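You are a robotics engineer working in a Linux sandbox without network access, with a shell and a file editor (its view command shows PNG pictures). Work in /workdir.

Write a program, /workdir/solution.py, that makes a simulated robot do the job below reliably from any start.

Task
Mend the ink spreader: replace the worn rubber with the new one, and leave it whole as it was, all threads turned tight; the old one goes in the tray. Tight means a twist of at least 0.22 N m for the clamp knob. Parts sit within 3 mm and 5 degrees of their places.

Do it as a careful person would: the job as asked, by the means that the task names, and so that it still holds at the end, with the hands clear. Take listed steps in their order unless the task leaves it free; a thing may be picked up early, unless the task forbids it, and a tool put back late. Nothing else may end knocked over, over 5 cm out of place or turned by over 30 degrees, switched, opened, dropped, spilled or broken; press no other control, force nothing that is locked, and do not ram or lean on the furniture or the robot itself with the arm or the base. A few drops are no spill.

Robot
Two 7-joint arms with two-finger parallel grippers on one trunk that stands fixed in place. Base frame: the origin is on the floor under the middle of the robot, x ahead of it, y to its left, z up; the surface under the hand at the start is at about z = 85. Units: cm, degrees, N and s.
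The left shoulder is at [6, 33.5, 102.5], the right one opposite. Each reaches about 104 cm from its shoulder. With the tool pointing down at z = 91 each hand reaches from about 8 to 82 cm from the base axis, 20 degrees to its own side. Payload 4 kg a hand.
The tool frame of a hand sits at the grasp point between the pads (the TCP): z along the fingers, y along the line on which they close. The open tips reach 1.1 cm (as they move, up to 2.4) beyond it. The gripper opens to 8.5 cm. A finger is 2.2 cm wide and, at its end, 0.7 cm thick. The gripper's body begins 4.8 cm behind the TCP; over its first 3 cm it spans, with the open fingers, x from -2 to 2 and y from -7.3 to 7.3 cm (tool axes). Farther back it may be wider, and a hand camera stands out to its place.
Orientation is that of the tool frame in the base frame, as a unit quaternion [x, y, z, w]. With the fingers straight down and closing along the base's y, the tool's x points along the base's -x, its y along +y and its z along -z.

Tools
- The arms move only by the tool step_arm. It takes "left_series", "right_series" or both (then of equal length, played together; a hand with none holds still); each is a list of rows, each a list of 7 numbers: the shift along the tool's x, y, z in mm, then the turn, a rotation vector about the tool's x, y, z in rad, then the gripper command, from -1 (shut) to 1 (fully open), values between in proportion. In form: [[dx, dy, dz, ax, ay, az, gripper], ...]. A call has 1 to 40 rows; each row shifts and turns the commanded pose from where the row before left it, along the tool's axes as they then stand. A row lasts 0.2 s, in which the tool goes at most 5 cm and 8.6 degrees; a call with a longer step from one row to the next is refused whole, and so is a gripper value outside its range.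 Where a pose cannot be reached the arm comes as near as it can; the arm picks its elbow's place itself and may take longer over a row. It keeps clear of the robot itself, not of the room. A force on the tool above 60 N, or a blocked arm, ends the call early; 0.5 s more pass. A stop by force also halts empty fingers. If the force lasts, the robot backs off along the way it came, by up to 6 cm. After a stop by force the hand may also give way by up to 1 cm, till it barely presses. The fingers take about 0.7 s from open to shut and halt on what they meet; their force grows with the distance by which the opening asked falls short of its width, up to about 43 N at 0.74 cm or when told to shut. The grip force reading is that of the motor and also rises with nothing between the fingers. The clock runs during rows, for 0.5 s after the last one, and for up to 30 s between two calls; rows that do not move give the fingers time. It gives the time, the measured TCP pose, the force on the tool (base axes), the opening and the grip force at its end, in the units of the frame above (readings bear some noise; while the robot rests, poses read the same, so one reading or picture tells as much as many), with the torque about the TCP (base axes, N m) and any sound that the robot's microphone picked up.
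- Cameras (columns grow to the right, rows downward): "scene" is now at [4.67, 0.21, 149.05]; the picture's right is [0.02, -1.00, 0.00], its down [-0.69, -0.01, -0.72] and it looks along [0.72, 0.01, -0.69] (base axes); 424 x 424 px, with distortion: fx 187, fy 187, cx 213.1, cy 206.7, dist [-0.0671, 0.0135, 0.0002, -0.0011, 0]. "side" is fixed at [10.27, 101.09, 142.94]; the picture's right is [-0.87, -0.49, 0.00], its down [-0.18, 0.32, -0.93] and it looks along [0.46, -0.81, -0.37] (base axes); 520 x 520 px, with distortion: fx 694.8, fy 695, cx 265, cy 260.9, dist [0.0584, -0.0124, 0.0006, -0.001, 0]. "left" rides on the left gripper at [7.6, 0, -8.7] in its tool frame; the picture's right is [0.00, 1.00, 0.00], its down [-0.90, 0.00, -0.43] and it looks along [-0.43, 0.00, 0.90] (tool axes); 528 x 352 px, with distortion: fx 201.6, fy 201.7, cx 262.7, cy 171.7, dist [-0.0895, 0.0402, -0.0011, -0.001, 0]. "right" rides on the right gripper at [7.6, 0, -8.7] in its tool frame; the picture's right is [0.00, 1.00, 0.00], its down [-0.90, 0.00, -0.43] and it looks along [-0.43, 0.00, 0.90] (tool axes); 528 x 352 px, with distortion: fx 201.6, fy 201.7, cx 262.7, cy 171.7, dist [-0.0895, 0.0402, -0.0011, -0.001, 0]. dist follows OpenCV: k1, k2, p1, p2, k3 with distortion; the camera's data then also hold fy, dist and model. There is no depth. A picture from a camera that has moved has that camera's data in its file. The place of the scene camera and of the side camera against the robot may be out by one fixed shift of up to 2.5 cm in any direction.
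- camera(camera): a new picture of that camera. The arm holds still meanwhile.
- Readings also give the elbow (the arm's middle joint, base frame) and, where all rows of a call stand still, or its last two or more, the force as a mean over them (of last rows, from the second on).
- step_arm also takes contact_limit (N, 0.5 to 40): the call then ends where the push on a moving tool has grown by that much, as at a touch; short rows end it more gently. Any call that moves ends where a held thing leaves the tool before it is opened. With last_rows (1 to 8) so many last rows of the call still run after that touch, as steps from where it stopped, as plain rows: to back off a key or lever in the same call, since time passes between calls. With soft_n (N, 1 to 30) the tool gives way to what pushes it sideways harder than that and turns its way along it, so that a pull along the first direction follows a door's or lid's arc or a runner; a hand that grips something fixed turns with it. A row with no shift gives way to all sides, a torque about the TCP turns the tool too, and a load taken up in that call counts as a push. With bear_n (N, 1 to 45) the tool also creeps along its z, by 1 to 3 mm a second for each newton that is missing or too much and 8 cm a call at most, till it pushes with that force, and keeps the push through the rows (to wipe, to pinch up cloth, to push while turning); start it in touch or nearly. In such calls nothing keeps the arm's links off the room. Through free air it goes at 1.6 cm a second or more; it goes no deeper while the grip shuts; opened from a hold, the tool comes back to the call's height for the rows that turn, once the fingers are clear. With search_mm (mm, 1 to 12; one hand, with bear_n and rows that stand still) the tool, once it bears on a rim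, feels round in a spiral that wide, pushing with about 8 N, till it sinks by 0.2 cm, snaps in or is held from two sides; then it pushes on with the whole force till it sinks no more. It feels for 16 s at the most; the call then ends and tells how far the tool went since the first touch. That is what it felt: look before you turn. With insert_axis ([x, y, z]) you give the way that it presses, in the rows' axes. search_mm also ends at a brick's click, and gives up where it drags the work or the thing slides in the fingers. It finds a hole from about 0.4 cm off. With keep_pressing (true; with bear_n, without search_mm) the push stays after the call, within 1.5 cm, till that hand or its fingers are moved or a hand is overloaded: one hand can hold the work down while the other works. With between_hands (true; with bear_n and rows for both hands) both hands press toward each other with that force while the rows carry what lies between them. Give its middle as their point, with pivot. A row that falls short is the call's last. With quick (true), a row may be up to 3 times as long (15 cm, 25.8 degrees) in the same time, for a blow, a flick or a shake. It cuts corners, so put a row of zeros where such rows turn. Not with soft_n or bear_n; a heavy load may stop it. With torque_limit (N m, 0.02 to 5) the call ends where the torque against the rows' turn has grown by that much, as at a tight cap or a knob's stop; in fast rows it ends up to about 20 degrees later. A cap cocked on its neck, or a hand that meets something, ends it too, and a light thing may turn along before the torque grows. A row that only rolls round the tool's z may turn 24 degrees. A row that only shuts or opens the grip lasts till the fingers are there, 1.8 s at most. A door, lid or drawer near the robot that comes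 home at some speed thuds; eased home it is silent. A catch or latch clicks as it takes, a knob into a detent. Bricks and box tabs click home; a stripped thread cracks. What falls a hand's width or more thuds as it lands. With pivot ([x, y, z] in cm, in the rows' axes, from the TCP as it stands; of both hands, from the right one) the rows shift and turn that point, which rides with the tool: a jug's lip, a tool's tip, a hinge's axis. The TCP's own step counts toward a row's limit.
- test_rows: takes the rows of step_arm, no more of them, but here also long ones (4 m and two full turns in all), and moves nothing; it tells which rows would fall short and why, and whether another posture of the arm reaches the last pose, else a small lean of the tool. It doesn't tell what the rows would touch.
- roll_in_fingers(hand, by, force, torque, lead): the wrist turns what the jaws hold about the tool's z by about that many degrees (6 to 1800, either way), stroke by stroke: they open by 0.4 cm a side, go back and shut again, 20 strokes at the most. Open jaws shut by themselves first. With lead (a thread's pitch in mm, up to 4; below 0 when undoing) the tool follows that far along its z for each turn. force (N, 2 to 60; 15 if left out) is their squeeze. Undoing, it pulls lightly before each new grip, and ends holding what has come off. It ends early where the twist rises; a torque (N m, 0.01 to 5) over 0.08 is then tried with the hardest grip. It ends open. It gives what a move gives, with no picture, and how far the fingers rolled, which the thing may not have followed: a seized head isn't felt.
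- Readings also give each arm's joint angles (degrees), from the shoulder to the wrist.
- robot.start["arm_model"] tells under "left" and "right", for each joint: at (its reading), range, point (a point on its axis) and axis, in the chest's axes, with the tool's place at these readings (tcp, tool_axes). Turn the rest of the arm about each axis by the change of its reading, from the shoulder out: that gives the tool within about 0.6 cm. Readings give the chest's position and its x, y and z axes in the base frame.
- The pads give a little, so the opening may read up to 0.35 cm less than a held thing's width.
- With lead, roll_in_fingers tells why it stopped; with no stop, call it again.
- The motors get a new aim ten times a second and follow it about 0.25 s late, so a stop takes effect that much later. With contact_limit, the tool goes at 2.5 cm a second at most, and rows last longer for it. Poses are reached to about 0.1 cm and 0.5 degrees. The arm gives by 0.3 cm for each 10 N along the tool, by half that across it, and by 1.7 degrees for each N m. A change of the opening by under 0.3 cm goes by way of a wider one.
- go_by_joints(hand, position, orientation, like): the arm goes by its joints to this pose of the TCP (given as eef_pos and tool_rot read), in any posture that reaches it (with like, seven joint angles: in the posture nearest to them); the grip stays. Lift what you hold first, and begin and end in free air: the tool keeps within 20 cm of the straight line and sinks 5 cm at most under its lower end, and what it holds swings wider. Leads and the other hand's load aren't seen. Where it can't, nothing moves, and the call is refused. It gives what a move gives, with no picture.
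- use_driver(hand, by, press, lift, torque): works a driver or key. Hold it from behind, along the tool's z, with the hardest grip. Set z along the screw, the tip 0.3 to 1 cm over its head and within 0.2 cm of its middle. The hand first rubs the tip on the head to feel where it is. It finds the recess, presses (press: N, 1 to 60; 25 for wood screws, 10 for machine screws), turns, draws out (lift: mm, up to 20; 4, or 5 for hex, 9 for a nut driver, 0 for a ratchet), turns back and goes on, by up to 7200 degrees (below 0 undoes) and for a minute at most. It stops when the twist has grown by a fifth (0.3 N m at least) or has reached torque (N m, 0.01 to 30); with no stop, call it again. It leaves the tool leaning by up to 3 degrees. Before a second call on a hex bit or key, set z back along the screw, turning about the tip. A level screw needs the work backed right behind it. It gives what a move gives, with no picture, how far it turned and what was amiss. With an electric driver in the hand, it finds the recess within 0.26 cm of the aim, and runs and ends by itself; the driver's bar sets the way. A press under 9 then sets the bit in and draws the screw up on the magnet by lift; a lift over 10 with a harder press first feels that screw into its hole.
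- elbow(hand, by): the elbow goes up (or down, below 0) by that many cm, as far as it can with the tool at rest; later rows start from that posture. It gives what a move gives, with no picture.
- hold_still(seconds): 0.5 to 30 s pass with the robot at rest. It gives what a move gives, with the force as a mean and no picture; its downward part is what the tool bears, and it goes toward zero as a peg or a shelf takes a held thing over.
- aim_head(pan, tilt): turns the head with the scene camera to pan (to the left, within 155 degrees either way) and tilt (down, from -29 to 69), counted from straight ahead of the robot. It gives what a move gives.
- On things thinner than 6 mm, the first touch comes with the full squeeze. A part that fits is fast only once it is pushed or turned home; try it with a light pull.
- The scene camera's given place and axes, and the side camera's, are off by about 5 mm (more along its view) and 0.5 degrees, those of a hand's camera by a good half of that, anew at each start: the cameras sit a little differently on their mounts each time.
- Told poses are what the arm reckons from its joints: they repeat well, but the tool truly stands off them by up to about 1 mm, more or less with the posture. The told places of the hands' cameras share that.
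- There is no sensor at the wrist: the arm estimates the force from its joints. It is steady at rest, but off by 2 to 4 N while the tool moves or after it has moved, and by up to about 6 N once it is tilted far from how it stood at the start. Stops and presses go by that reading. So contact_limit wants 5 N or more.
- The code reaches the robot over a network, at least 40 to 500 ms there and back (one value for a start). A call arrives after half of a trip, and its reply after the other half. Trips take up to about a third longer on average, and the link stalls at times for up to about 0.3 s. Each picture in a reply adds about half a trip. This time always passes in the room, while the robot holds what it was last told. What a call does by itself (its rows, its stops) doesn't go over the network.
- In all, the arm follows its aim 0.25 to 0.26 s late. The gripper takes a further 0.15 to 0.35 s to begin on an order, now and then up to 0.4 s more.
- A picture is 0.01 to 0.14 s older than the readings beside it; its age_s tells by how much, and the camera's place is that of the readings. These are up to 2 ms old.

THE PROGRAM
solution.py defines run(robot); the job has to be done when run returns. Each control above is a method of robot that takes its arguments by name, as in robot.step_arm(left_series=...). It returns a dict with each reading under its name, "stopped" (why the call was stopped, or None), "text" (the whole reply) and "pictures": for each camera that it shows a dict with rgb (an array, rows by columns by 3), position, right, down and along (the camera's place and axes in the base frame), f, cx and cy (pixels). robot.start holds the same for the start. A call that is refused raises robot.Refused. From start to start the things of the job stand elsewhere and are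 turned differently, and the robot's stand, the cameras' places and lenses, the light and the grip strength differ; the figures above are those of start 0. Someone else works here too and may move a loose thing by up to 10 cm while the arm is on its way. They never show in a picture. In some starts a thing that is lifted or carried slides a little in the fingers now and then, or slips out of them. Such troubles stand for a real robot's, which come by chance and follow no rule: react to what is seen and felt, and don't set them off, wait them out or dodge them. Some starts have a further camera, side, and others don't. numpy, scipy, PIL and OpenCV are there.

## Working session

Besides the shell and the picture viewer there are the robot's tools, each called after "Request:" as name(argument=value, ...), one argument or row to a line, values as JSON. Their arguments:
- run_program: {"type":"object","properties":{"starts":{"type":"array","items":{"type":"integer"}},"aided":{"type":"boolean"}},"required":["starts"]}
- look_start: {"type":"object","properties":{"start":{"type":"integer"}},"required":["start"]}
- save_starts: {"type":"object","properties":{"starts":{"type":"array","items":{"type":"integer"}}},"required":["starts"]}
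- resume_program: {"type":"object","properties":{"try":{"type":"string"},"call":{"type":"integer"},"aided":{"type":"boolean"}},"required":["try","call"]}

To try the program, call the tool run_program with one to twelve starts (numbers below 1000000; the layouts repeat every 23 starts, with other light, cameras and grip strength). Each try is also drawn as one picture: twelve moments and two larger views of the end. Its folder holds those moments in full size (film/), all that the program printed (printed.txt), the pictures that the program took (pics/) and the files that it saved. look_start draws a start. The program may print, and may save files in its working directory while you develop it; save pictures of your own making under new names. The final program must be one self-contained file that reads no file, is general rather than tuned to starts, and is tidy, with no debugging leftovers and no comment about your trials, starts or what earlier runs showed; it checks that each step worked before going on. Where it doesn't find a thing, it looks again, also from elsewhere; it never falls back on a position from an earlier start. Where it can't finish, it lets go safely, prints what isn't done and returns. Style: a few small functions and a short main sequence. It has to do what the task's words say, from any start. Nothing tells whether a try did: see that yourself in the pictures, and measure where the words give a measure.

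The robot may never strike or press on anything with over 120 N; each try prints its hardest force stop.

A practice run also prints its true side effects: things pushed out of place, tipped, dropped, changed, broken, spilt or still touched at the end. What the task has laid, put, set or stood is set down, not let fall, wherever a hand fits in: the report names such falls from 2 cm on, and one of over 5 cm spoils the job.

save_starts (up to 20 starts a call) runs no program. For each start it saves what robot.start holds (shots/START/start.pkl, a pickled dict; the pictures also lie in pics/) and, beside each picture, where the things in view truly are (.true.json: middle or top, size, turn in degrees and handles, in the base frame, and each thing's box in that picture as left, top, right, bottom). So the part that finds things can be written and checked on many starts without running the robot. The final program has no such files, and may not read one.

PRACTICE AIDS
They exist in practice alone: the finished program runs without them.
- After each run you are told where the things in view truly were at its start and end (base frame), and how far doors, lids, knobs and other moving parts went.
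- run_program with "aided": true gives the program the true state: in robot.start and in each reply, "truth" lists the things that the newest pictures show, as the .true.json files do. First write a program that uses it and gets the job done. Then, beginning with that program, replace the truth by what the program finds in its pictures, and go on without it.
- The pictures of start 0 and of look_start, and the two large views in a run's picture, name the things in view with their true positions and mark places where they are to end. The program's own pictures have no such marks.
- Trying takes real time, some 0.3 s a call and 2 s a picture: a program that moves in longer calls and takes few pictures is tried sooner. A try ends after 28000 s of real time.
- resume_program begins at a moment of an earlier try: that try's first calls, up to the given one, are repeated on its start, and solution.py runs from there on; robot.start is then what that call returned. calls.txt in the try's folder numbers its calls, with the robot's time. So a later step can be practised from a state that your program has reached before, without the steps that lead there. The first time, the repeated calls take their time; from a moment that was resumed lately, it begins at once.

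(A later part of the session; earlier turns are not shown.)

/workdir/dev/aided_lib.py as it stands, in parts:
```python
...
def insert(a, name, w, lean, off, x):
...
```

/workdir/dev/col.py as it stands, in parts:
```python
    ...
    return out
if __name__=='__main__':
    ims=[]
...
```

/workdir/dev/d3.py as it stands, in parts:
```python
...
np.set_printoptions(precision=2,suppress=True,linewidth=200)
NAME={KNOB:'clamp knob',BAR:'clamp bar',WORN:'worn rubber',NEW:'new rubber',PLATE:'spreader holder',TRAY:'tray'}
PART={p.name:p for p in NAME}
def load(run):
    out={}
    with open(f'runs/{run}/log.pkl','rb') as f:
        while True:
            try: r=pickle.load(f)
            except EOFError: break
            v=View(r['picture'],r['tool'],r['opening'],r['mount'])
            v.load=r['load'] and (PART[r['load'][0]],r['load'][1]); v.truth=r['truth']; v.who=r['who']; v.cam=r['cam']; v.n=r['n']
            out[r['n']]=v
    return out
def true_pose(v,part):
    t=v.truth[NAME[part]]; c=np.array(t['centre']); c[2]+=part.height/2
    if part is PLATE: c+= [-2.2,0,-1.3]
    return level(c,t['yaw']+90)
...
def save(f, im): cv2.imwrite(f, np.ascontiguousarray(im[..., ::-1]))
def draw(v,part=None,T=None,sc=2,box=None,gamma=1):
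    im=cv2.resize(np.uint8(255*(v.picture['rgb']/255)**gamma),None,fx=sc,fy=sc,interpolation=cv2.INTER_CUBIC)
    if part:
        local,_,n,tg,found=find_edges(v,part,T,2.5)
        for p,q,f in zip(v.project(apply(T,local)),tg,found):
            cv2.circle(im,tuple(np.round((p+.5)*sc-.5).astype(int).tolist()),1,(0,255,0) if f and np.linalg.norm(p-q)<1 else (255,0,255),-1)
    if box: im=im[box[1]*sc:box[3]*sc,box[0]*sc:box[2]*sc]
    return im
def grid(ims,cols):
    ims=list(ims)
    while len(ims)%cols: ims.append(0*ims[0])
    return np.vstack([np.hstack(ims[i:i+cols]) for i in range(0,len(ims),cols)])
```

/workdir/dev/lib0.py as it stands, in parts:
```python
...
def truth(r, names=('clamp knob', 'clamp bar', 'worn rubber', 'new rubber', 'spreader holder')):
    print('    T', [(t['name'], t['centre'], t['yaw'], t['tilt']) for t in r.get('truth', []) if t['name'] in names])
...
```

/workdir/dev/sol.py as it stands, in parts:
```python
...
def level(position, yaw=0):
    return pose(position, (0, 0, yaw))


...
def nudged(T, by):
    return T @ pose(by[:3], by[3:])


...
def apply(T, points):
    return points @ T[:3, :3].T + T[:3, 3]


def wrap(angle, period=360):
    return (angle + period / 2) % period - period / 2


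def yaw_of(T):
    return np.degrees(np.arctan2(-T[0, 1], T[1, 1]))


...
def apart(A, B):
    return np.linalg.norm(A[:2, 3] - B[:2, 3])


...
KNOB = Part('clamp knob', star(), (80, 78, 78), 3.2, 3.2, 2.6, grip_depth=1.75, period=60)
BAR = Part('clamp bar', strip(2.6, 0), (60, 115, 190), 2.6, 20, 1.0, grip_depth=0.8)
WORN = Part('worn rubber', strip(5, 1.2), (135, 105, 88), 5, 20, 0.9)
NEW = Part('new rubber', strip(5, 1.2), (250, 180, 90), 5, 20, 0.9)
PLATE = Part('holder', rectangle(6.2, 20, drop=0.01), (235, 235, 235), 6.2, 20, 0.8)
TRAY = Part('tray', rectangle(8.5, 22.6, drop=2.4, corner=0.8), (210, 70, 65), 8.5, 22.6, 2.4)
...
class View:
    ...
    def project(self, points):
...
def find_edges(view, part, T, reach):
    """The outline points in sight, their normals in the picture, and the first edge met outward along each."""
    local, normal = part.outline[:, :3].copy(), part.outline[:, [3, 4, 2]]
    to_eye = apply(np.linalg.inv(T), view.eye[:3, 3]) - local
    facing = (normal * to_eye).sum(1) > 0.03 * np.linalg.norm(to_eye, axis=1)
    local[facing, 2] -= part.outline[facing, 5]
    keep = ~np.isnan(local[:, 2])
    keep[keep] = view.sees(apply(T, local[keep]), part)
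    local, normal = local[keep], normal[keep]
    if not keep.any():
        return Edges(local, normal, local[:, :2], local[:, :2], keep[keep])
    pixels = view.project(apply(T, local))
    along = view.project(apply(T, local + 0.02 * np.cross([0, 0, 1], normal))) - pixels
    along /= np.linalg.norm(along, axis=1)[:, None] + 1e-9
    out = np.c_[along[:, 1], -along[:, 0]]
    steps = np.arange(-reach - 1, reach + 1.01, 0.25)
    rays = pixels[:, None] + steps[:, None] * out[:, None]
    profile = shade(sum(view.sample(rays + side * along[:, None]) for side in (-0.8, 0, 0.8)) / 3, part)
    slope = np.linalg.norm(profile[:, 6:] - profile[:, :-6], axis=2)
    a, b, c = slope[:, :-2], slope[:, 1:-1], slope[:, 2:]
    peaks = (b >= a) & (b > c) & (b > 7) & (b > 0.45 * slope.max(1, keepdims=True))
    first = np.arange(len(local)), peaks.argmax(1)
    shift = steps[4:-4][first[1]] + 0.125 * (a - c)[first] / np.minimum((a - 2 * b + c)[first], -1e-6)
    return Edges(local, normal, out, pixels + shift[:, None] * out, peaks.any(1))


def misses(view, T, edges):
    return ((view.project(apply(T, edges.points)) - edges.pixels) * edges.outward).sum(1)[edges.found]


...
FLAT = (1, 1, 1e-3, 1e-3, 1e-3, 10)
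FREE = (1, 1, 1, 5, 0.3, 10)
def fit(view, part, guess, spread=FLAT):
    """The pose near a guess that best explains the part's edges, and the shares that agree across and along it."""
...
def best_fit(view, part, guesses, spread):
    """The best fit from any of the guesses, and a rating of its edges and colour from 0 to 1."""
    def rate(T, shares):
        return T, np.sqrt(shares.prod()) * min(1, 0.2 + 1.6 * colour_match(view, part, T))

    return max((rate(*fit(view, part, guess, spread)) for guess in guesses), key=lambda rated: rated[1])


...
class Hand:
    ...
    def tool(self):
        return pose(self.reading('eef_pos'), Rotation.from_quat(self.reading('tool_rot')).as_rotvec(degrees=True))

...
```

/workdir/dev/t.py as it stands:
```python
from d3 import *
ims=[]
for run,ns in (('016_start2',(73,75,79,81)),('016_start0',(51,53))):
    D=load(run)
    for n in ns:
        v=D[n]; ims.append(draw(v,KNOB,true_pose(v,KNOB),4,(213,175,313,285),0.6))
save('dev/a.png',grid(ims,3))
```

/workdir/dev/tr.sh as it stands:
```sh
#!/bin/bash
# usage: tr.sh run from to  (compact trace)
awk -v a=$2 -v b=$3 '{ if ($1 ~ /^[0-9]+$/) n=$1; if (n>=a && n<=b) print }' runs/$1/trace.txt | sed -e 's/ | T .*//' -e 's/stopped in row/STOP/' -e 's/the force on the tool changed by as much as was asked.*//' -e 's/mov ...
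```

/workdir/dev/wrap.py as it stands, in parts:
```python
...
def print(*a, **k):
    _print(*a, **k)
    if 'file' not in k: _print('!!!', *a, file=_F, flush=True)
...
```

View /workdir/dev/a.png

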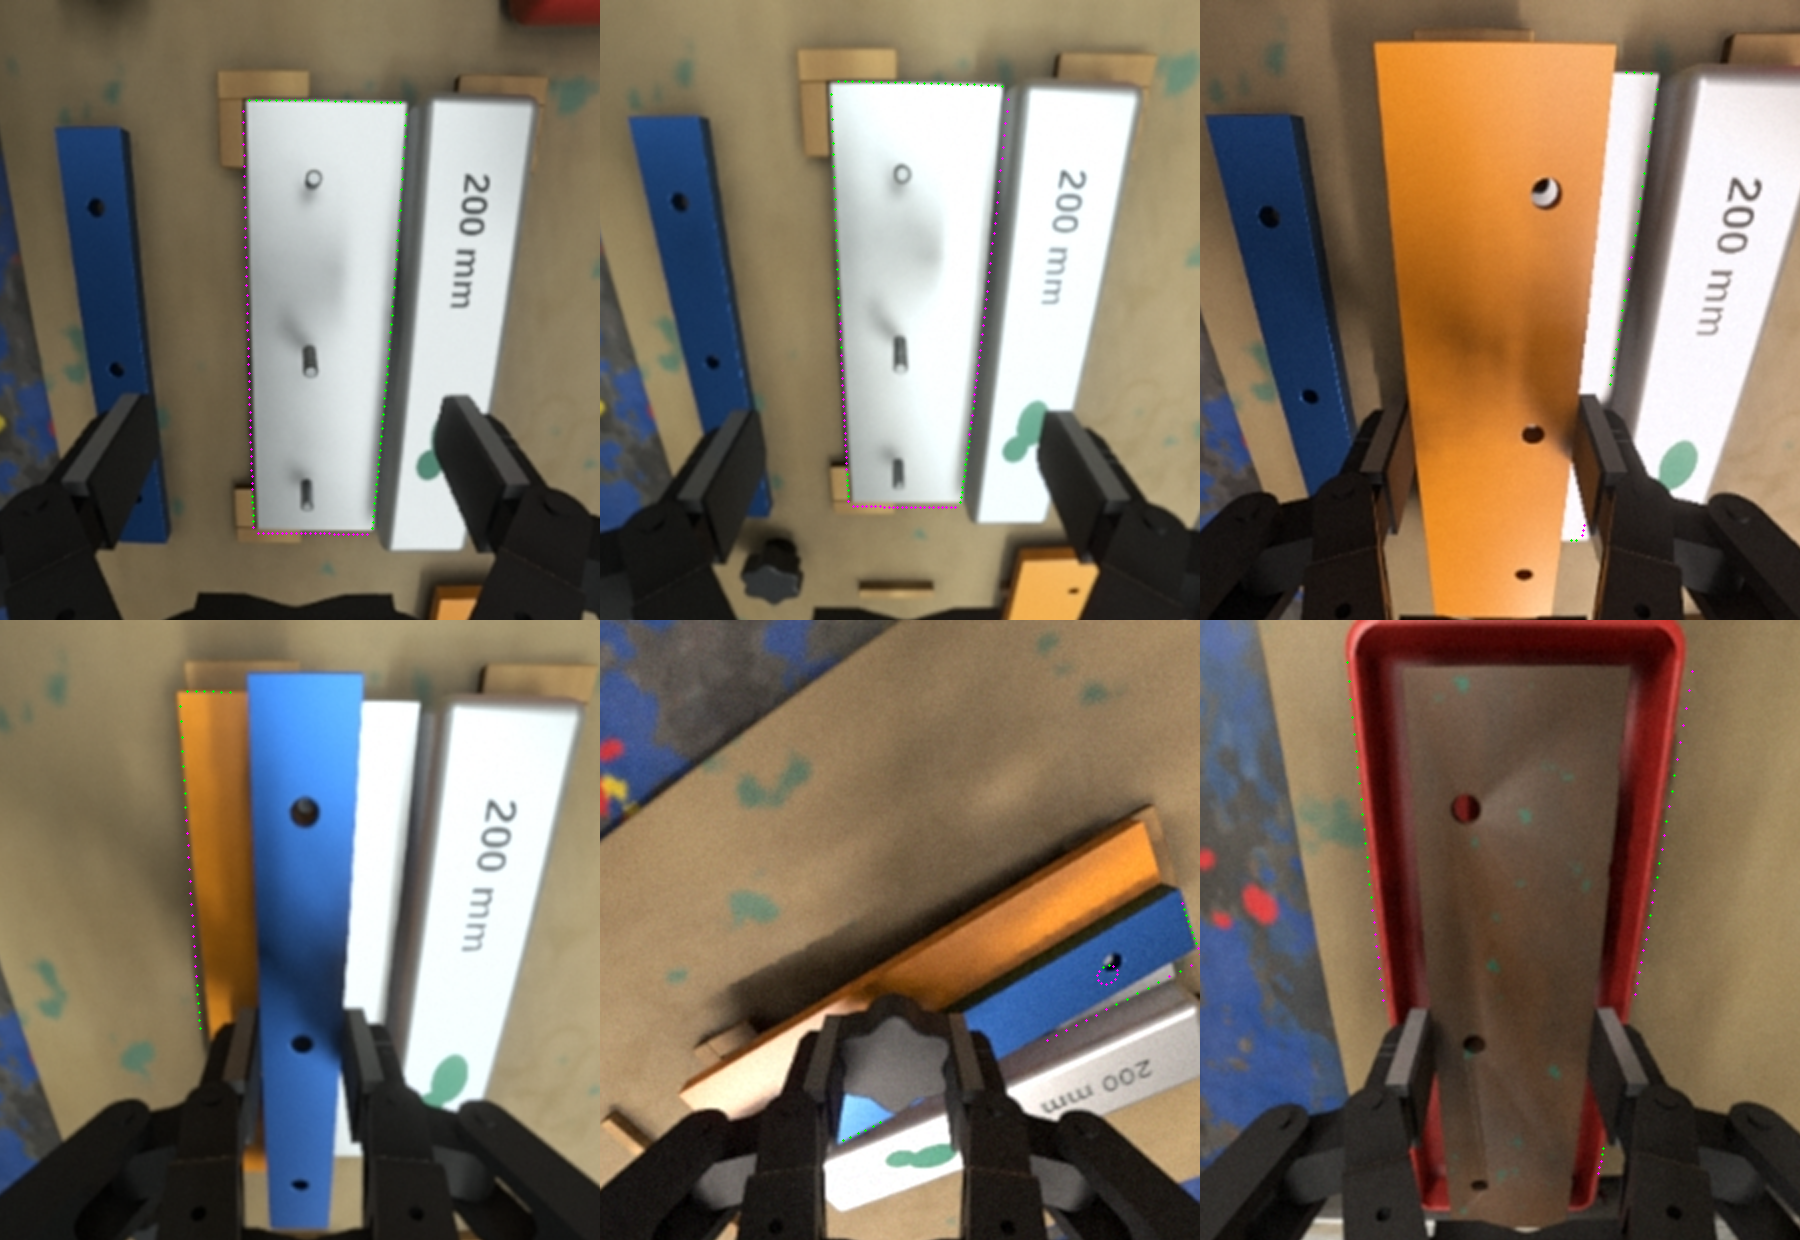

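```bash
cd /workdir && python dev/t.py
```

```text
(no output)
```

View /workdir/dev/a.png

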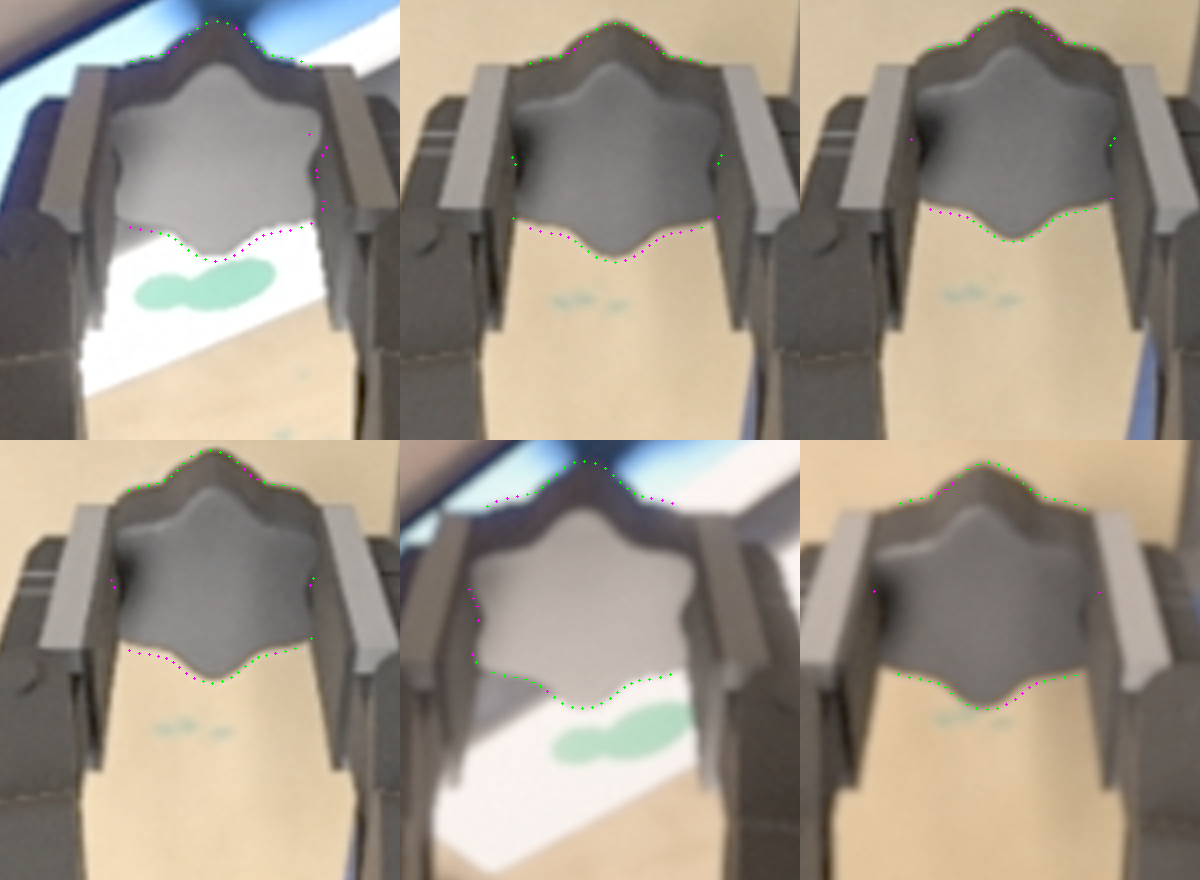

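```bash
cat > /workdir/dev/holds.py <<'EOF'
from d3 import *
for run in sys.argv[1:]:
    D=load(run); last=None; print('\n'+run,end='')
    for n,v in D.items():
        if not v.load: last=None; continue
        part=v.load[0]
        if part is not last: print('\n  ',part.name,v.cam[0],n,end=': ')
        last=part
        if NAME[part] not in v.truth: print('?',end=' '); continue
        T=true_pose(v,part); h=(np.linalg.inv(v.tool)@T)[:3,3]; e=(np.linalg.inv(v.tool)@v.load[1])[:3,3]-h
        print('(%.1f %.1f t%d e%.1f,%.1f)'%(h[0],h[2],v.truth[NAME[part]]['tilt'],e[0],e[2]),end='')
print()
EOF
cd /workdir && python dev/holds.py 016_start0 016_start1 016_start5 016_start6 016_start8; dev/tr.sh 016_start5 178 230
```

```text
016_start0
   clamp knob l 51: (0.0 0.8 t0 e0.1,-0.2)(-0.1 0.9 t1 e0.2,-0.3)(-0.1 0.8 t1 e0.2,-0.2)(-0.1 0.9 t1 e0.2,-0.3)
   clamp bar l 72: (0.0 1.7 t0 e-0.0,-0.0)(-0.0 1.7 t0 e0.1,-0.1)
   worn rubber l 89: (-0.1 1.5 t1 e0.0,-0.0)(-0.1 1.5 t0 e0.0,-0.1)(-0.1 1.6 t0 e-0.0,-0.2)
   new rubber r 113: (-0.1 1.4 t0 e0.0,-0.1)(0.0 1.4 t0 e-0.0,-0.1)
016_start1
   clamp knob l 51: (0.0 0.7 t1 e0.1,-0.2)(-0.1 0.8 t0 e0.3,-0.2)(-0.0 0.7 t0 e0.2,-0.2)(0.0 0.7 t1 e0.2,-0.1)
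   clamp bar l 72: (-0.1 1.5 t0 e0.1,-0.0)(-0.2 1.6 t0 e0.0,-0.0)
   worn rubber l 89: (-0.0 1.4 t0 e0.0,0.0)(0.0 1.4 t0 e-0.0,-0.1)(-0.1 1.4 t0 e0.0,-0.1)
   new rubber r 113: (-0.0 1.3 t0 e0.0,0.1)(0.0 1.3 t0 e0.0,0.0)
016_start5
   clamp knob l 84: (-0.0 0.8 t1 e0.2,-0.3)(0.0 0.7 t0 e0.2,-0.2)(-0.0 0.8 t0 e0.3,-0.2)
   clamp bar l 101: (-0.0 1.7 t0 e0.0,-0.0)(-0.0 1.6 t0 e0.0,-0.0)
   worn rubber l 118: (-0.2 1.3 t0 e0.1,0.0)(-0.1 1.3 t0 e-0.0,-0.3)(-0.0 1.4 t1 e-0.0,-0.5)(-0.2 1.4 t1 e-0.0,-0.7)
   new rubber r 145: (0.2 1.4 t0 e-0.1,0.1)(0.2 1.4 t0 e-0.1,0.1)
   clamp bar l 169: (-0.1 1.7 t0 e0.1,-0.0)(-0.1 1.7 t0 e0.1,0.0)
   clamp knob l 187: (-0.3 0.8 t0 e0.2,-0.2)(-0.2 0.8 t0 e0.1,-0.2)
016_start6
   clamp knob r 51: (-0.0 0.9 t1 e0.3,-0.3)(0.0 0.8 t0 e0.3,-0.2)
   clamp bar r 67: (-0.0 1.4 t0 e0.1,0.2)(0.0 1.4 t1 e0.1,0.1)
   worn rubber l 87: (0.1 1.5 t1 e-0.0,0.2)(0.1 1.4 t1 e0.0,0.3)(0.1 1.3 t1 e0.1,0.1)
   new rubber r 110: (-0.1 1.3 t0 e0.1,0.1)(-0.1 1.2 t0 e0.1,0.2)
   clamp bar r 131: (-0.1 1.6 t0 e0.1,0.1)(-0.1 1.5 t1 e0.1,0.2)
   clamp knob r 159: (-0.2 0.4 t0 e0.1,0.2)(-0.1 0.3 t0 e0.1,0.3)
016_start8
   clamp knob r 65: (0.0 0.5 t0 e0.0,0.0)(-0.0 0.6 t0 e0.0,0.0)
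   clamp bar r 80: (-0.1 1.8 t0 e0.1,-0.1)(-0.1 1.8 t0 e0.1,-0.1)
   worn rubber l 99: (0.0 1.5 t0 e-0.0,-0.0)(0.1 1.5 t1 e-0.1,-0.1)(0.1 1.5 t0 e-0.1,-0.1)
   new rubber r 122: (-0.2 1.7 t0 e0.2,-0.1)(0.0 1.7 t0 e0.1,-0.0)
   clamp bar r 144: (-0.0 1.7 t0 e0.1,-0.0)(-0.0 1.8 t1 e0.1,-0.1)
   clamp knob r 163: (-0.1 0.6 t1 e0.1,0.0)(-0.2 0.6 t1 e0.2,-0.0)
178 t516 l [53.53, 26.84, 95.55] az 266.3 op 8.48 F [0.1, -0.7, -0.9] Mz -0.03 reach<travel<locate<straddle<fetch<start_knob   
179 PIC locate<straddle<fetch<start_knob 
      search clamp knob [53.46 26.96 89.02 | -3.6 0.0] 0.97
180 t518 l [53.5, 26.96, 95.44] az 266.3 op 4.48 F [0.7, -0.6, 0.5] Mz -0.05 reach<straddle<fetch<start_knob   
181 t520 l [53.5, 26.98, 91.92] az 266.4 op 4.48 F [-0.2, 0.5, 2.6] Mz 0.05 lower<straddle<fetch<start_knob   
182 PIC straddle<fetch<start_knob 
      fit clamp knob [53.48 26.93 89.02 | -3.4 0.0] [0.9  0.99]
183 t521 l [53.48, 26.89, 91.95] az 266.8 op 4.48 F [1.0, -1.4, 0.7] Mz -0.04 reach<straddle<fetch<start_knob   
184 t524 l [53.39, 26.91, 89.59] az 266.4 op 4.48 F [0.4, -0.6, -0.3] Mz 0.03 lower<straddle<fetch<start_knob   
185 t526 l [53.41, 26.9, 89.61] az 266.4 op 3.23 F [0.9, 0.6, 0.1] Mz 0.0 open_to<fetch<start_knob   
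186 t528 l [53.43, 26.94, 93.76] az 266.4 op 3.23 F [-0.1, 1.2, -0.8] Mz -0.31 rise<fetch<start_knob   
      best_fit clamp knob [53.39 26.95 93.17 | -4.4 0.0] 0.7
187 PIC fetch<start_knob load [53.39 26.95 93.17 | -4.4 0.0] hold [-0.01, -0.04, -0.59, 0.38, 0.14, 89.21]
188 t533 l [61.88, 10.91, 93.61] az 70.0 op 3.20 F [1.0, 1.4, 0.9] Mz -0.17 reach<bring<start_knob   
189 t534 l [61.88, 10.91, 93.82] az 69.9 op 3.20 F [-1.2, 1.3, -0.6] Mz -0.23 reach<bring<start_knob   
      best_fit clamp knob [61.84 10.82 93.23 | 159.1 0.2] 0.8
190 PIC bring<start_knob load [61.84 10.82 93.23 | 159.1 0.2] hold [-0.1, 0.0, -0.58, 0.38, 0.14, 89.23]
      fit clamp bar [61.91 10.92 88.87 | 0.2 0.0] [0.81 0.73]
191 t535 l [61.91, 11.04, 93.18] az 69.9 op 3.20 F [-0.5, -1.8, 1.7] Mz 0.01 reach<start_knob   
192 t537 l [61.94, 11.04, 92.98] az 69.9 op 3.20 F [0.0, 1.1, 1.4] Mz 0.0 lower<start_knob STOP 5 (left hand): 
193 t538 l [61.95, 11.04, 92.98] az 70.3 op 3.20 F [-0.7, 1.2, 1.6] Mz 0.07 lower<start_knob STOP 4 (left hand): 
194 t539 l [61.95, 11.04, 92.98] az 70.3 op 3.20 F [-0.1, 1.1, 2.9] Mz 0.07 catches<start_knob   
195 t544 l [61.83, 10.78, 92.86] az 250.2 op 3.20 F [2.1, -3.1, 1.6] Mz 0.0 half_turn<catches<start_knob   
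196 t546 l [61.84, 10.81, 92.87] az 250.2 op 3.20 F [4.6, -3.5, -8.2] Mz -0.03 catches<start_knob   
197 t547 l [61.83, 10.81, 92.86] az 250.3 op 3.20 F [1.4, -0.2, -3.0] Mz -0.05 catches<start_knob   
198 t549 l [61.84, 10.81, 92.99] az 250.4 op 4.48 F [1.1, 0.9, -0.2] Mz 0.09 open_to<release<start_knob   
199 t550 l [61.8, 10.81, 95.5] az 250.3 op 4.48 F [0.2, -0.6, 1.1] Mz -0.12 rise<release<start_knob   
200 t551 l [61.94, 10.96, 95.47] az 249.4 op 8.48 F [0.8, 0.5, -0.5] Mz -0.01 reach<travel<locate<straddle<tighten_knob   
201 PIC locate<straddle<tighten_knob 
      search clamp knob [61.87 10.98 91.99 | -20.7 0.0] 0.92
202 t553 l [61.83, 10.95, 95.51] az 249.4 op 4.48 F [0.5, -0.4, -1.9] Mz 0.03 reach<straddle<tighten_knob   
203 t554 l [61.93, 10.91, 94.73] az 249.4 op 4.48 F [-0.6, 1.9, 1.2] Mz 0.18 lower<straddle<tighten_knob   
204 PIC straddle<tighten_knob 
      fit clamp knob [61.86 10.98 91.99 | -20.6 0.0] [0.87 0.97]
205 t555 l [61.83, 11.08, 94.88] az 249.3 op 4.48 F [-0.5, 0.5, 0.3] Mz 0.11 reach<straddle<tighten_knob   
206 t556 l [61.87, 10.97, 94.9] az 249.3 op 4.48 F [0.0, 2.3, -0.3] Mz 0.03 reach<straddle<tighten_knob   
207 t559 l [61.86, 10.97, 92.56] az 249.4 op 4.48 F [0.3, -0.8, 1.1] Mz -0.01 lower<straddle<tighten_knob   
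208 t624 l [61.93, 11.09, 92.41] az 159.2 op 4.77 F [0.0, 1.0, -0.3] Mz -0.12 roll<tighten_knob  810.0 
209 t685 l [61.86, 10.97, 92.31] az 158.9 op 4.80 F [-0.4, -0.3, -0.9] Mz -0.05 roll<tighten_knob  720.0 
210 t752 l [61.92, 11.01, 92.19] az 324.8 op 4.80 F [0.1, -1.5, 1.4] Mz -0.12 roll<tighten_knob the twist at the wrist rose to the torque asked for 552.0 
211 t764 l [61.94, 11.0, 92.21] az 321.5 op 4.80 F [1.6, 1.6, 1.3] Mz -0.21 roll<tighten_knob the twist at the wrist rose to the torque asked for 1.0 
212 t766 l [61.94, 11.0, 95.53] az 321.5 op 4.80 F [0.6, 1.8, -0.4] Mz -0.09 rise<travel<locate<tighten_knob   
213 t768 l [61.83, 10.9, 95.37] az 270.2 op 8.48 F [0.2, 1.1, 0.7] Mz -0.13 reach<travel<locate<tighten_knob   
214 PIC locate<tighten_knob 
      search clamp knob [61.90 10.96 91.47 | -9.9 0.0] 0.94
!!! The spreader is mended.
215 t771 l [41.91, 36.01, 107.02] az 269.8 op 8.48 F [1.7, -0.3, 0.6] Mz -0.23 reach<travel<park<let_go   
```

```bash
cat > /workdir/dev/t.py <<'EOF'
from d3 import *
pts=[]
for run in ('016_start0','016_start1','016_start2','016_start5','016_start6','016_start8'):
    D=load(run)
    for n,v in D.items():
        if 'clamp knob' not in v.truth or v.truth['clamp knob']['tilt']>1: continue
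        T0=true_pose(v,KNOB)
        if apart(T0,v.tool)>0.6 or v.tool[2,3]-T0[2,3]>3.5: continue
        T,sh=fit(v,KNOB,T0)
        e=find_edges(v,KNOB,T,3)
        m=misses(v,T,e); P=e.points[e.found]; N=e.normals[e.found]
        k=((v.project(apply(T,P+0.01*N))-v.project(apply(T,P)))*e.outward[e.found]).sum(1)/0.01
        Q=P+N*(-m/k)[:,None]
        for q,kk in zip(Q,k):
            if kk>8: pts.append((abs(wrap(np.degrees(np.arctan2(q[0],q[1])),60)),np.hypot(q[0],q[1]),q[2]<0,v.load is not None))
pts=np.array(pts)
for a in range(0,30,3):
    s=(pts[:,0]>=a)&(pts[:,0]<a+3)
    print(a+1.5, '%.2f'%(1.68+.17*np.cos(np.radians(6*(a+1.5)))), [('%.2f'%np.median(pts[s&(pts[:,2]==lo)&(pts[:,3]==h),1]),int((s&(pts[:,2]==lo)&(pts[:,3]==h)).sum())) for h in (0,1) for lo in (0,1)])
D=load('016_start5')
ims=[draw(v,WORN,v.load[1],2,(130,0,400,352)) for n,v in D.items() if v.load and v.load[0] is WORN]
save('dev/a.png',grid(ims,4))
EOF
cd /workdir && python dev/t.py 2>&1 | grep -v Warn;  python dev/holds.py 016_start2
```

```text
Traceback (most recent call last):
  File "/workdir/dev/t.py", line 18, in <module>
    s=(pts[:,0]>=a)&(pts[:,0]<a+3)
       ~~~^^^^^
IndexError: too many indices for array: array is 1-dimensional, but 2 were indexed

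016_start2
   clamp knob l 73: (-0.0 0.7 t1 e-0.8,-0.1)(0.0 0.8 t1 e-0.7,-0.1)(0.0 1.2 t1 e-0.4,-0.6)(0.0 1.2 t1 e-0.4,-0.6)(0.0 1.1 t1 e-0.4,-0.5)(-0.0 1.2 t1 e-0.4,-0.6)(0.0 1.2 t2 e-0.4,-0.6)(0.0 1.1 t1 e-0.4,-0.5)(-0.0 1.1 t1 e-0.4,-0.5)(0.1 1.2 t1 e-0.4,-0.6)(-0.0 1.2 t1 e-0.3,-0.6)(-0.1 1.2 t1 e-0.5,-0.6)
```

View /workdir/dev/a.png

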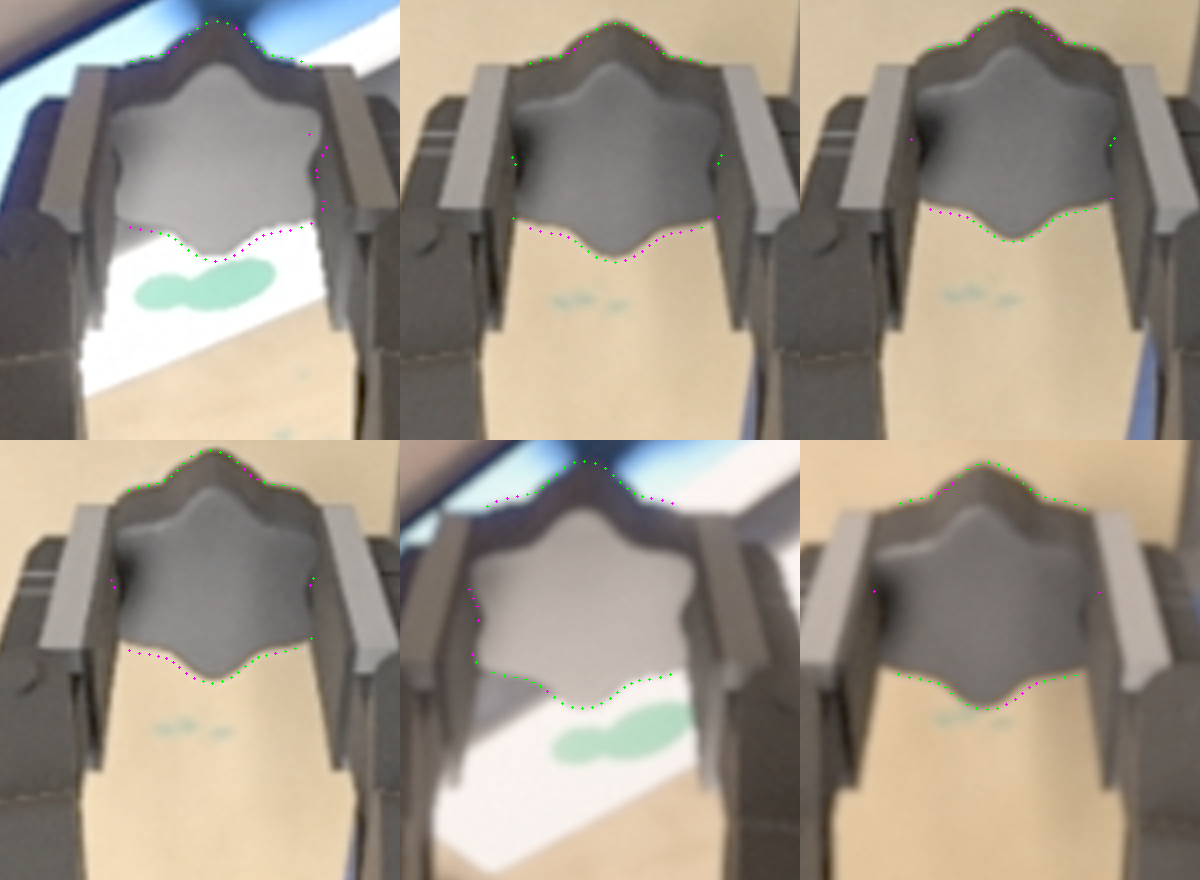

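```bash
cd /workdir && sed -i 's/if kk>8:/if abs(kk)>8:/; s/^        for q,kk in zip(Q,k):/        if n<50: print(k[:5])\n        for q,kk in zip(Q,k):/' dev/t.py && python dev/t.py 2>&1 | grep -v Warn
```

```text
[-11.12 -11.35 -11.87 -12.31 -12.48]
[-11.23 -11.53 -12.13 -12.63 -12.82]
[-13.06 -13.21 -13.47 -13.65 -13.66]
[-12.62 -12.76 -13.03 -13.21 -13.23]
1.5 1.85 [('1.84', 51), ('1.83', 51), ('1.86', 49), ('1.81', 40)]
4.5 1.83 [('1.82', 133), ('1.80', 66), ('1.83', 86), ('1.79', 91)]
7.5 1.80 [('1.68', 7), ('1.69', 13), ('2.00', 22), ('1.70', 28)]
10.5 1.76 [('1.76', 122), ('1.73', 53), ('1.76', 126), ('1.73', 97)]
13.5 1.71 [('1.67', 97), ('1.65', 56), ('1.66', 127), ('1.63', 103)]
16.5 1.65 [('1.69', 22), ('1.81', 33), ('1.68', 24), ('1.70', 34)]
19.5 1.60 [('1.58', 96), ('1.58', 64), ('1.58', 147), ('1.55', 110)]
22.5 1.56 [('1.75', 9), ('1.72', 21), ('1.43', 13), ('1.67', 26)]
25.5 1.53 [('1.53', 130), ('1.53', 66), ('1.52', 173), ('1.54', 122)]
28.5 1.51 [('1.51', 33), ('1.52', 25), ('1.49', 36), ('1.55', 42)]
```

View /workdir/dev/a.png

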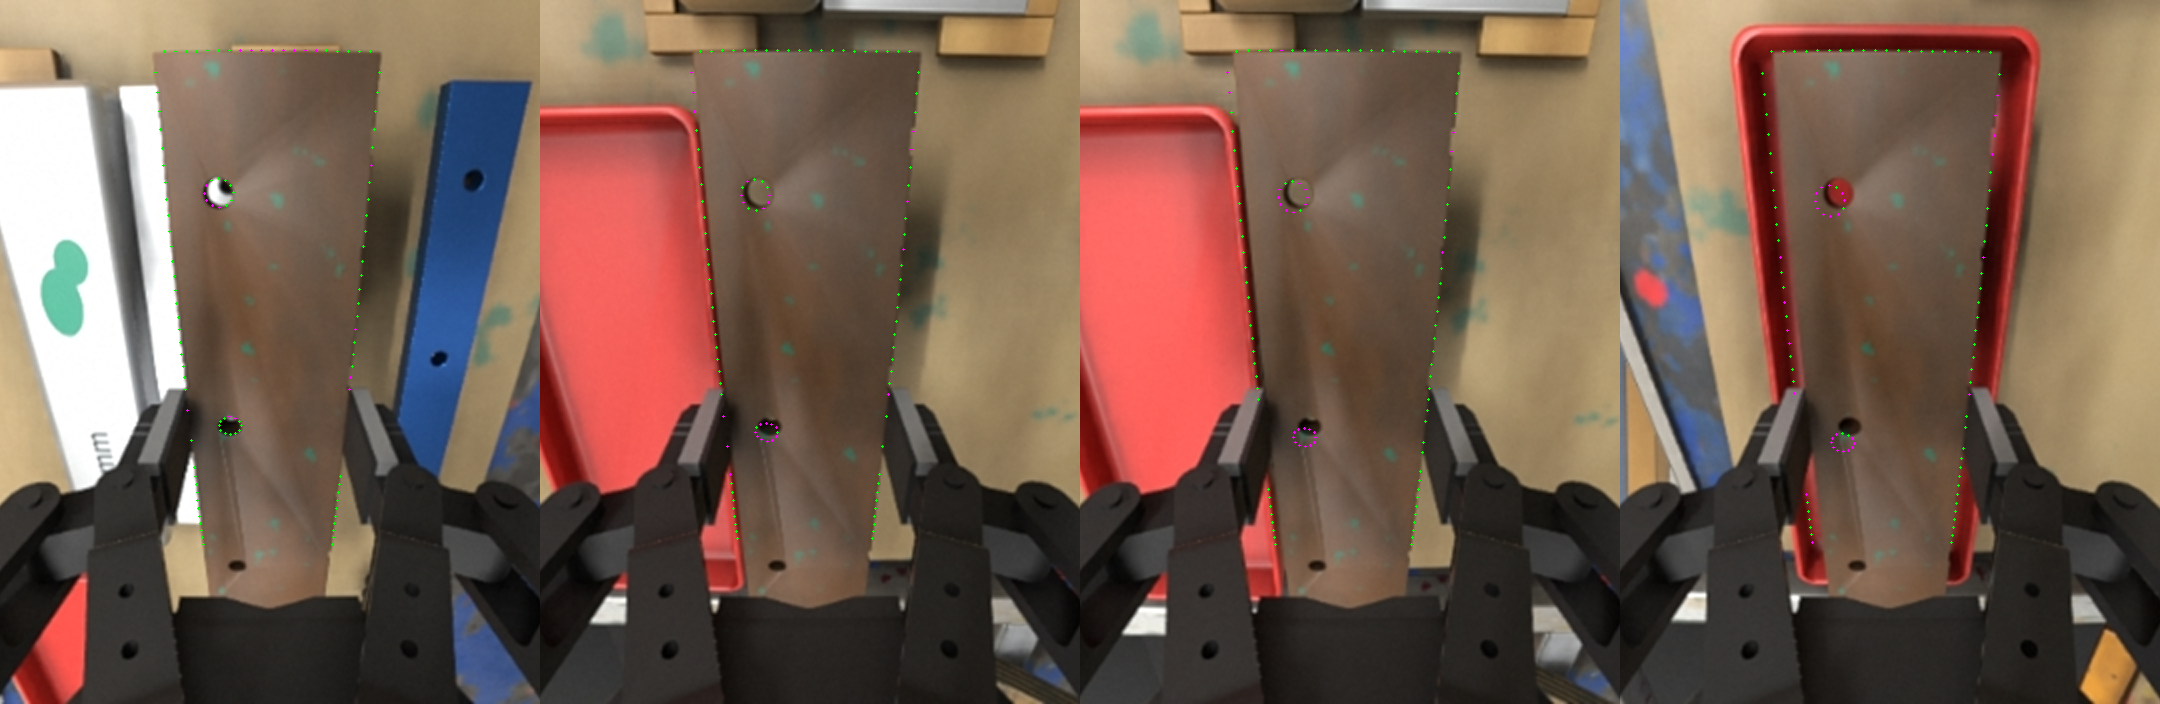

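```bash
cat > /workdir/dev/ev.py <<'EOF'
import sys; sys.path.insert(0,'dev')
import types, pickle, numpy as np
from multiprocessing import Pool
def module(flip):
    src=open('dev/sol.py').read()
    a,b="out = np.c_[along[:, 1], -along[:, 0]]","out = np.c_[-along[:, 1], along[:, 0]]"
    if flip: src=src.replace(a,b) if a in src else src.replace(b,a)
    m=types.ModuleType('sol'); sys.modules['sol']=m; exec(src,m.__dict__); return m
def job(a):
    flip,run=a
    module(flip); sys.modules.pop('d3',None)
    import d3
    from d3 import load,true_pose,KNOB,BAR,WORN,NEW,PLATE,TRAY,NAME,apart,fit,best_fit,FLAT,FREE,nudged,change,level,yaw_of,wrap,pose
    rng=np.random.default_rng(0); out=[]
    for n,v in load(run).items():
        if not v.mount.any(): continue
        for part in (KNOB,BAR,WORN,NEW,PLATE,TRAY):
            if NAME[part] not in v.truth or v.truth[NAME[part]]['tilt']>1: continue
            T0=true_pose(v,part); held=bool(v.load and v.load[0] is part)
            if part is PLATE: T0[2,3]=87.0; T0[0,3]=v.truth[NAME[part]]['centre'][0]-2.2
            if apart(T0,v.tool)>(9 if part is TRAY else 2.5): continue
            tz={k:t['centre'] for k,t in v.truth.items()}
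            covered=[k for k,c in tz.items() if k!=NAME[part] and k!='spreader holder' and k!='clamp knob' and np.hypot(c[0]-T0[0,3],c[1]-T0[1,3])<2.5 and c[2]>tz[NAME[part]][2]-(1 if part is PLATE else 0) and not (v.load and NAME[v.load[0]]==k)]
            if covered: continue
            if part in (WORN,NEW): T0=max((T0,T0@level((0,0,0),180)),key=lambda T:fit(v,part,T)[1].sum())
            spread=FREE if held and part is not KNOB else FLAT
            T,r=best_fit(v,part,[nudged(T0,np.r_[rng.normal(0,.08,2),0,0,0,rng.normal(0,.3)])],spread)
            out.append((part.name,'held' if held else 'under' if v.load else 'free',*(T[:3,3]-T0[:3,3]),wrap(yaw_of(T)-yaw_of(T0),60),r))
    return out
if __name__=='__main__':
    runs=sys.argv[1:]
    for flip in (0,1):
        with Pool(6) as p: R=sum(p.map(job,[(flip,r) for r in runs]),[])
        print('flip',flip)
        for key in sorted({r[:2] for r in R}):
            A=np.array([r[2:] for r in R if r[:2]==key])
            print('%-20s n%3d'%(' '.join(key),len(A)),'rms',np.sqrt((A[:,:4]**2).mean(0)).round(2),'max',abs(A[:,:4]).max(0).round(2),'rating',np.percentile(A[:,4],[0,10,50]).round(2))
EOF
cd /workdir && nproc && python dev/ev.py 016_start{0,1,2,5,6,8}
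```

```text
2multiprocessing.pool.RemoteTraceback: 
"""
Traceback (most recent call last):
  File "/workdir/dev/ev.py", line 16, in job
    if not v.mount.any(): continue
           ^^^^^^^
AttributeError: 'View' object has no attribute 'mount'
"""

The above exception was the direct cause of the following exception:

Traceback (most recent call last):
  File "/workdir/dev/ev.py", line 33, in <module>
    with Pool(6) as p: R=sum(p.map(job,[(flip,r) for r in runs]),[])
                             ~~~~~^^^^^^^^^^^^^^^^^^^^^^^^^^^^^^
AttributeError: 'View' object has no attribute 'mount'
```

```bash
cd /workdir && sed -i "s/v.n=r\['n'\]/v.n=r['n']; v.mount=r['mount']/" dev/d3.py && sed -i 's/Pool(6)/Pool(2)/' dev/ev.py && python dev/ev.py 016_start{0,1,2,5,6,8}
```

```text
flip 0
clamp bar free       n 72 rms [0.09 0.07 0.   0.45] max [0.25 0.2  0.   1.89] rating [0.45 0.6  0.72]
clamp bar held       n 16 rms [0.08 0.09 0.1  0.21] max [0.18 0.13 0.19 0.48] rating [0.9  0.92 0.97]
clamp bar under      n 10 rms [0.12 0.11 0.   0.39] max [0.24 0.27 0.   0.61] rating [0.49 0.53 0.61]
clamp knob free      n 42 rms [0.09 0.11 0.   0.79] max [0.2  0.24 0.   3.98] rating [0.66 0.79 0.92]
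clamp knob held      n 32 rms [0.09 0.12 0.   1.21] max [0.29 0.31 0.   4.52] rating [0.55 0.62 0.87]
holder free          n  5 rms [0.07 0.07 0.   0.16] max [0.12 0.13 0.   0.25] rating [0.52 0.58 0.89]
holder under         n 10 rms [0.14 0.06 0.   0.43] max [0.24 0.11 0.   0.89] rating [0.38 0.39 0.49]
new rubber free      n 28 rms [0.08 0.08 0.   0.21] max [0.23 0.17 0.   0.32] rating [0.65 0.79 0.93]
new rubber held      n 10 rms [0.09 0.08 0.1  0.23] max [0.18 0.15 0.21 0.34] rating [0.89 0.9  0.93]
new rubber under     n  3 rms [0.13 0.1  0.   0.13] max [0.23 0.13 0.   0.18] rating [0.28 0.3  0.35]
tray free            n  6 rms [0.04 0.1  0.   0.28] max [0.06 0.16 0.   0.4 ] rating [0.48 0.49 0.59]
tray under           n 11 rms [0.09 0.08 0.   0.21] max [0.17 0.14 0.   0.47] rating [0.   0.   0.84]
worn rubber free     n 15 rms [0.07 0.09 0.   0.21] max [0.15 0.19 0.   0.4 ] rating [0.65 0.69 0.83]
worn rubber held     n 16 rms [0.06 0.05 0.15 0.24] max [0.12 0.1  0.29 0.39] rating [0.48 0.73 0.86]
worn rubber under    n  5 rms [0.1  0.11 0.   0.35] max [0.19 0.16 0.   0.56] rating [0.39 0.4  0.44]
flip 1
clamp bar free       n 72 rms [0.08 0.07 0.   0.29] max [0.21 0.2  0.   0.61] rating [0.62 0.73 0.84]
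clamp bar held       n 16 rms [0.08 0.08 0.1  0.21] max [0.18 0.13 0.19 0.48] rating [0.97 0.99 1.  ]
clamp bar under      n 10 rms [0.12 0.11 0.   0.41] max [0.23 0.26 0.   0.64] rating [0.64 0.72 0.77]
clamp knob free      n 42 rms [0.09 0.11 0.   0.59] max [0.18 0.24 0.   1.24] rating [0.72 0.77 0.83]
clamp knob held      n 32 rms [0.09 0.12 0.   1.32] max [0.24 0.31 0.   4.56] rating [0.56 0.65 0.84]
holder free          n  5 rms [0.07 0.07 0.   0.12] max [0.11 0.13 0.   0.16] rating [0.52 0.55 0.87]
holder under         n 10 rms [0.14 0.06 0.   0.43] max [0.24 0.11 0.   0.88] rating [0.38 0.39 0.48]
new rubber free      n 28 rms [0.08 0.08 0.   0.21] max [0.22 0.17 0.   0.32] rating [0.68 0.79 0.95]
new rubber held      n 10 rms [0.09 0.08 0.1  0.23] max [0.18 0.15 0.21 0.35] rating [0.94 0.96 0.98]
new rubber under     n  3 rms [0.13 0.1  0.   0.13] max [0.23 0.13 0.   0.18] rating [0.28 0.3  0.36]
tray free            n  6 rms [0.04 0.1  0.   0.28] max [0.06 0.16 0.   0.4 ] rating [0.47 0.48 0.59]
tray under           n 11 rms [0.09 0.08 0.   0.19] max [0.2  0.14 0.   0.47] rating [0.   0.   0.68]
worn rubber free     n 15 rms [0.07 0.09 0.   0.2 ] max [0.15 0.17 0.   0.39] rating [0.61 0.7  0.81]
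worn rubber held     n 16 rms [0.07 0.05 0.11 0.26] max [0.11 0.1  0.22 0.51] rating [0.79 0.85 0.91]
worn rubber under    n  5 rms [0.29 0.12 0.   1.3 ] max [0.49 0.14 0.   2.89] rating [0.21 0.26 0.39]
```

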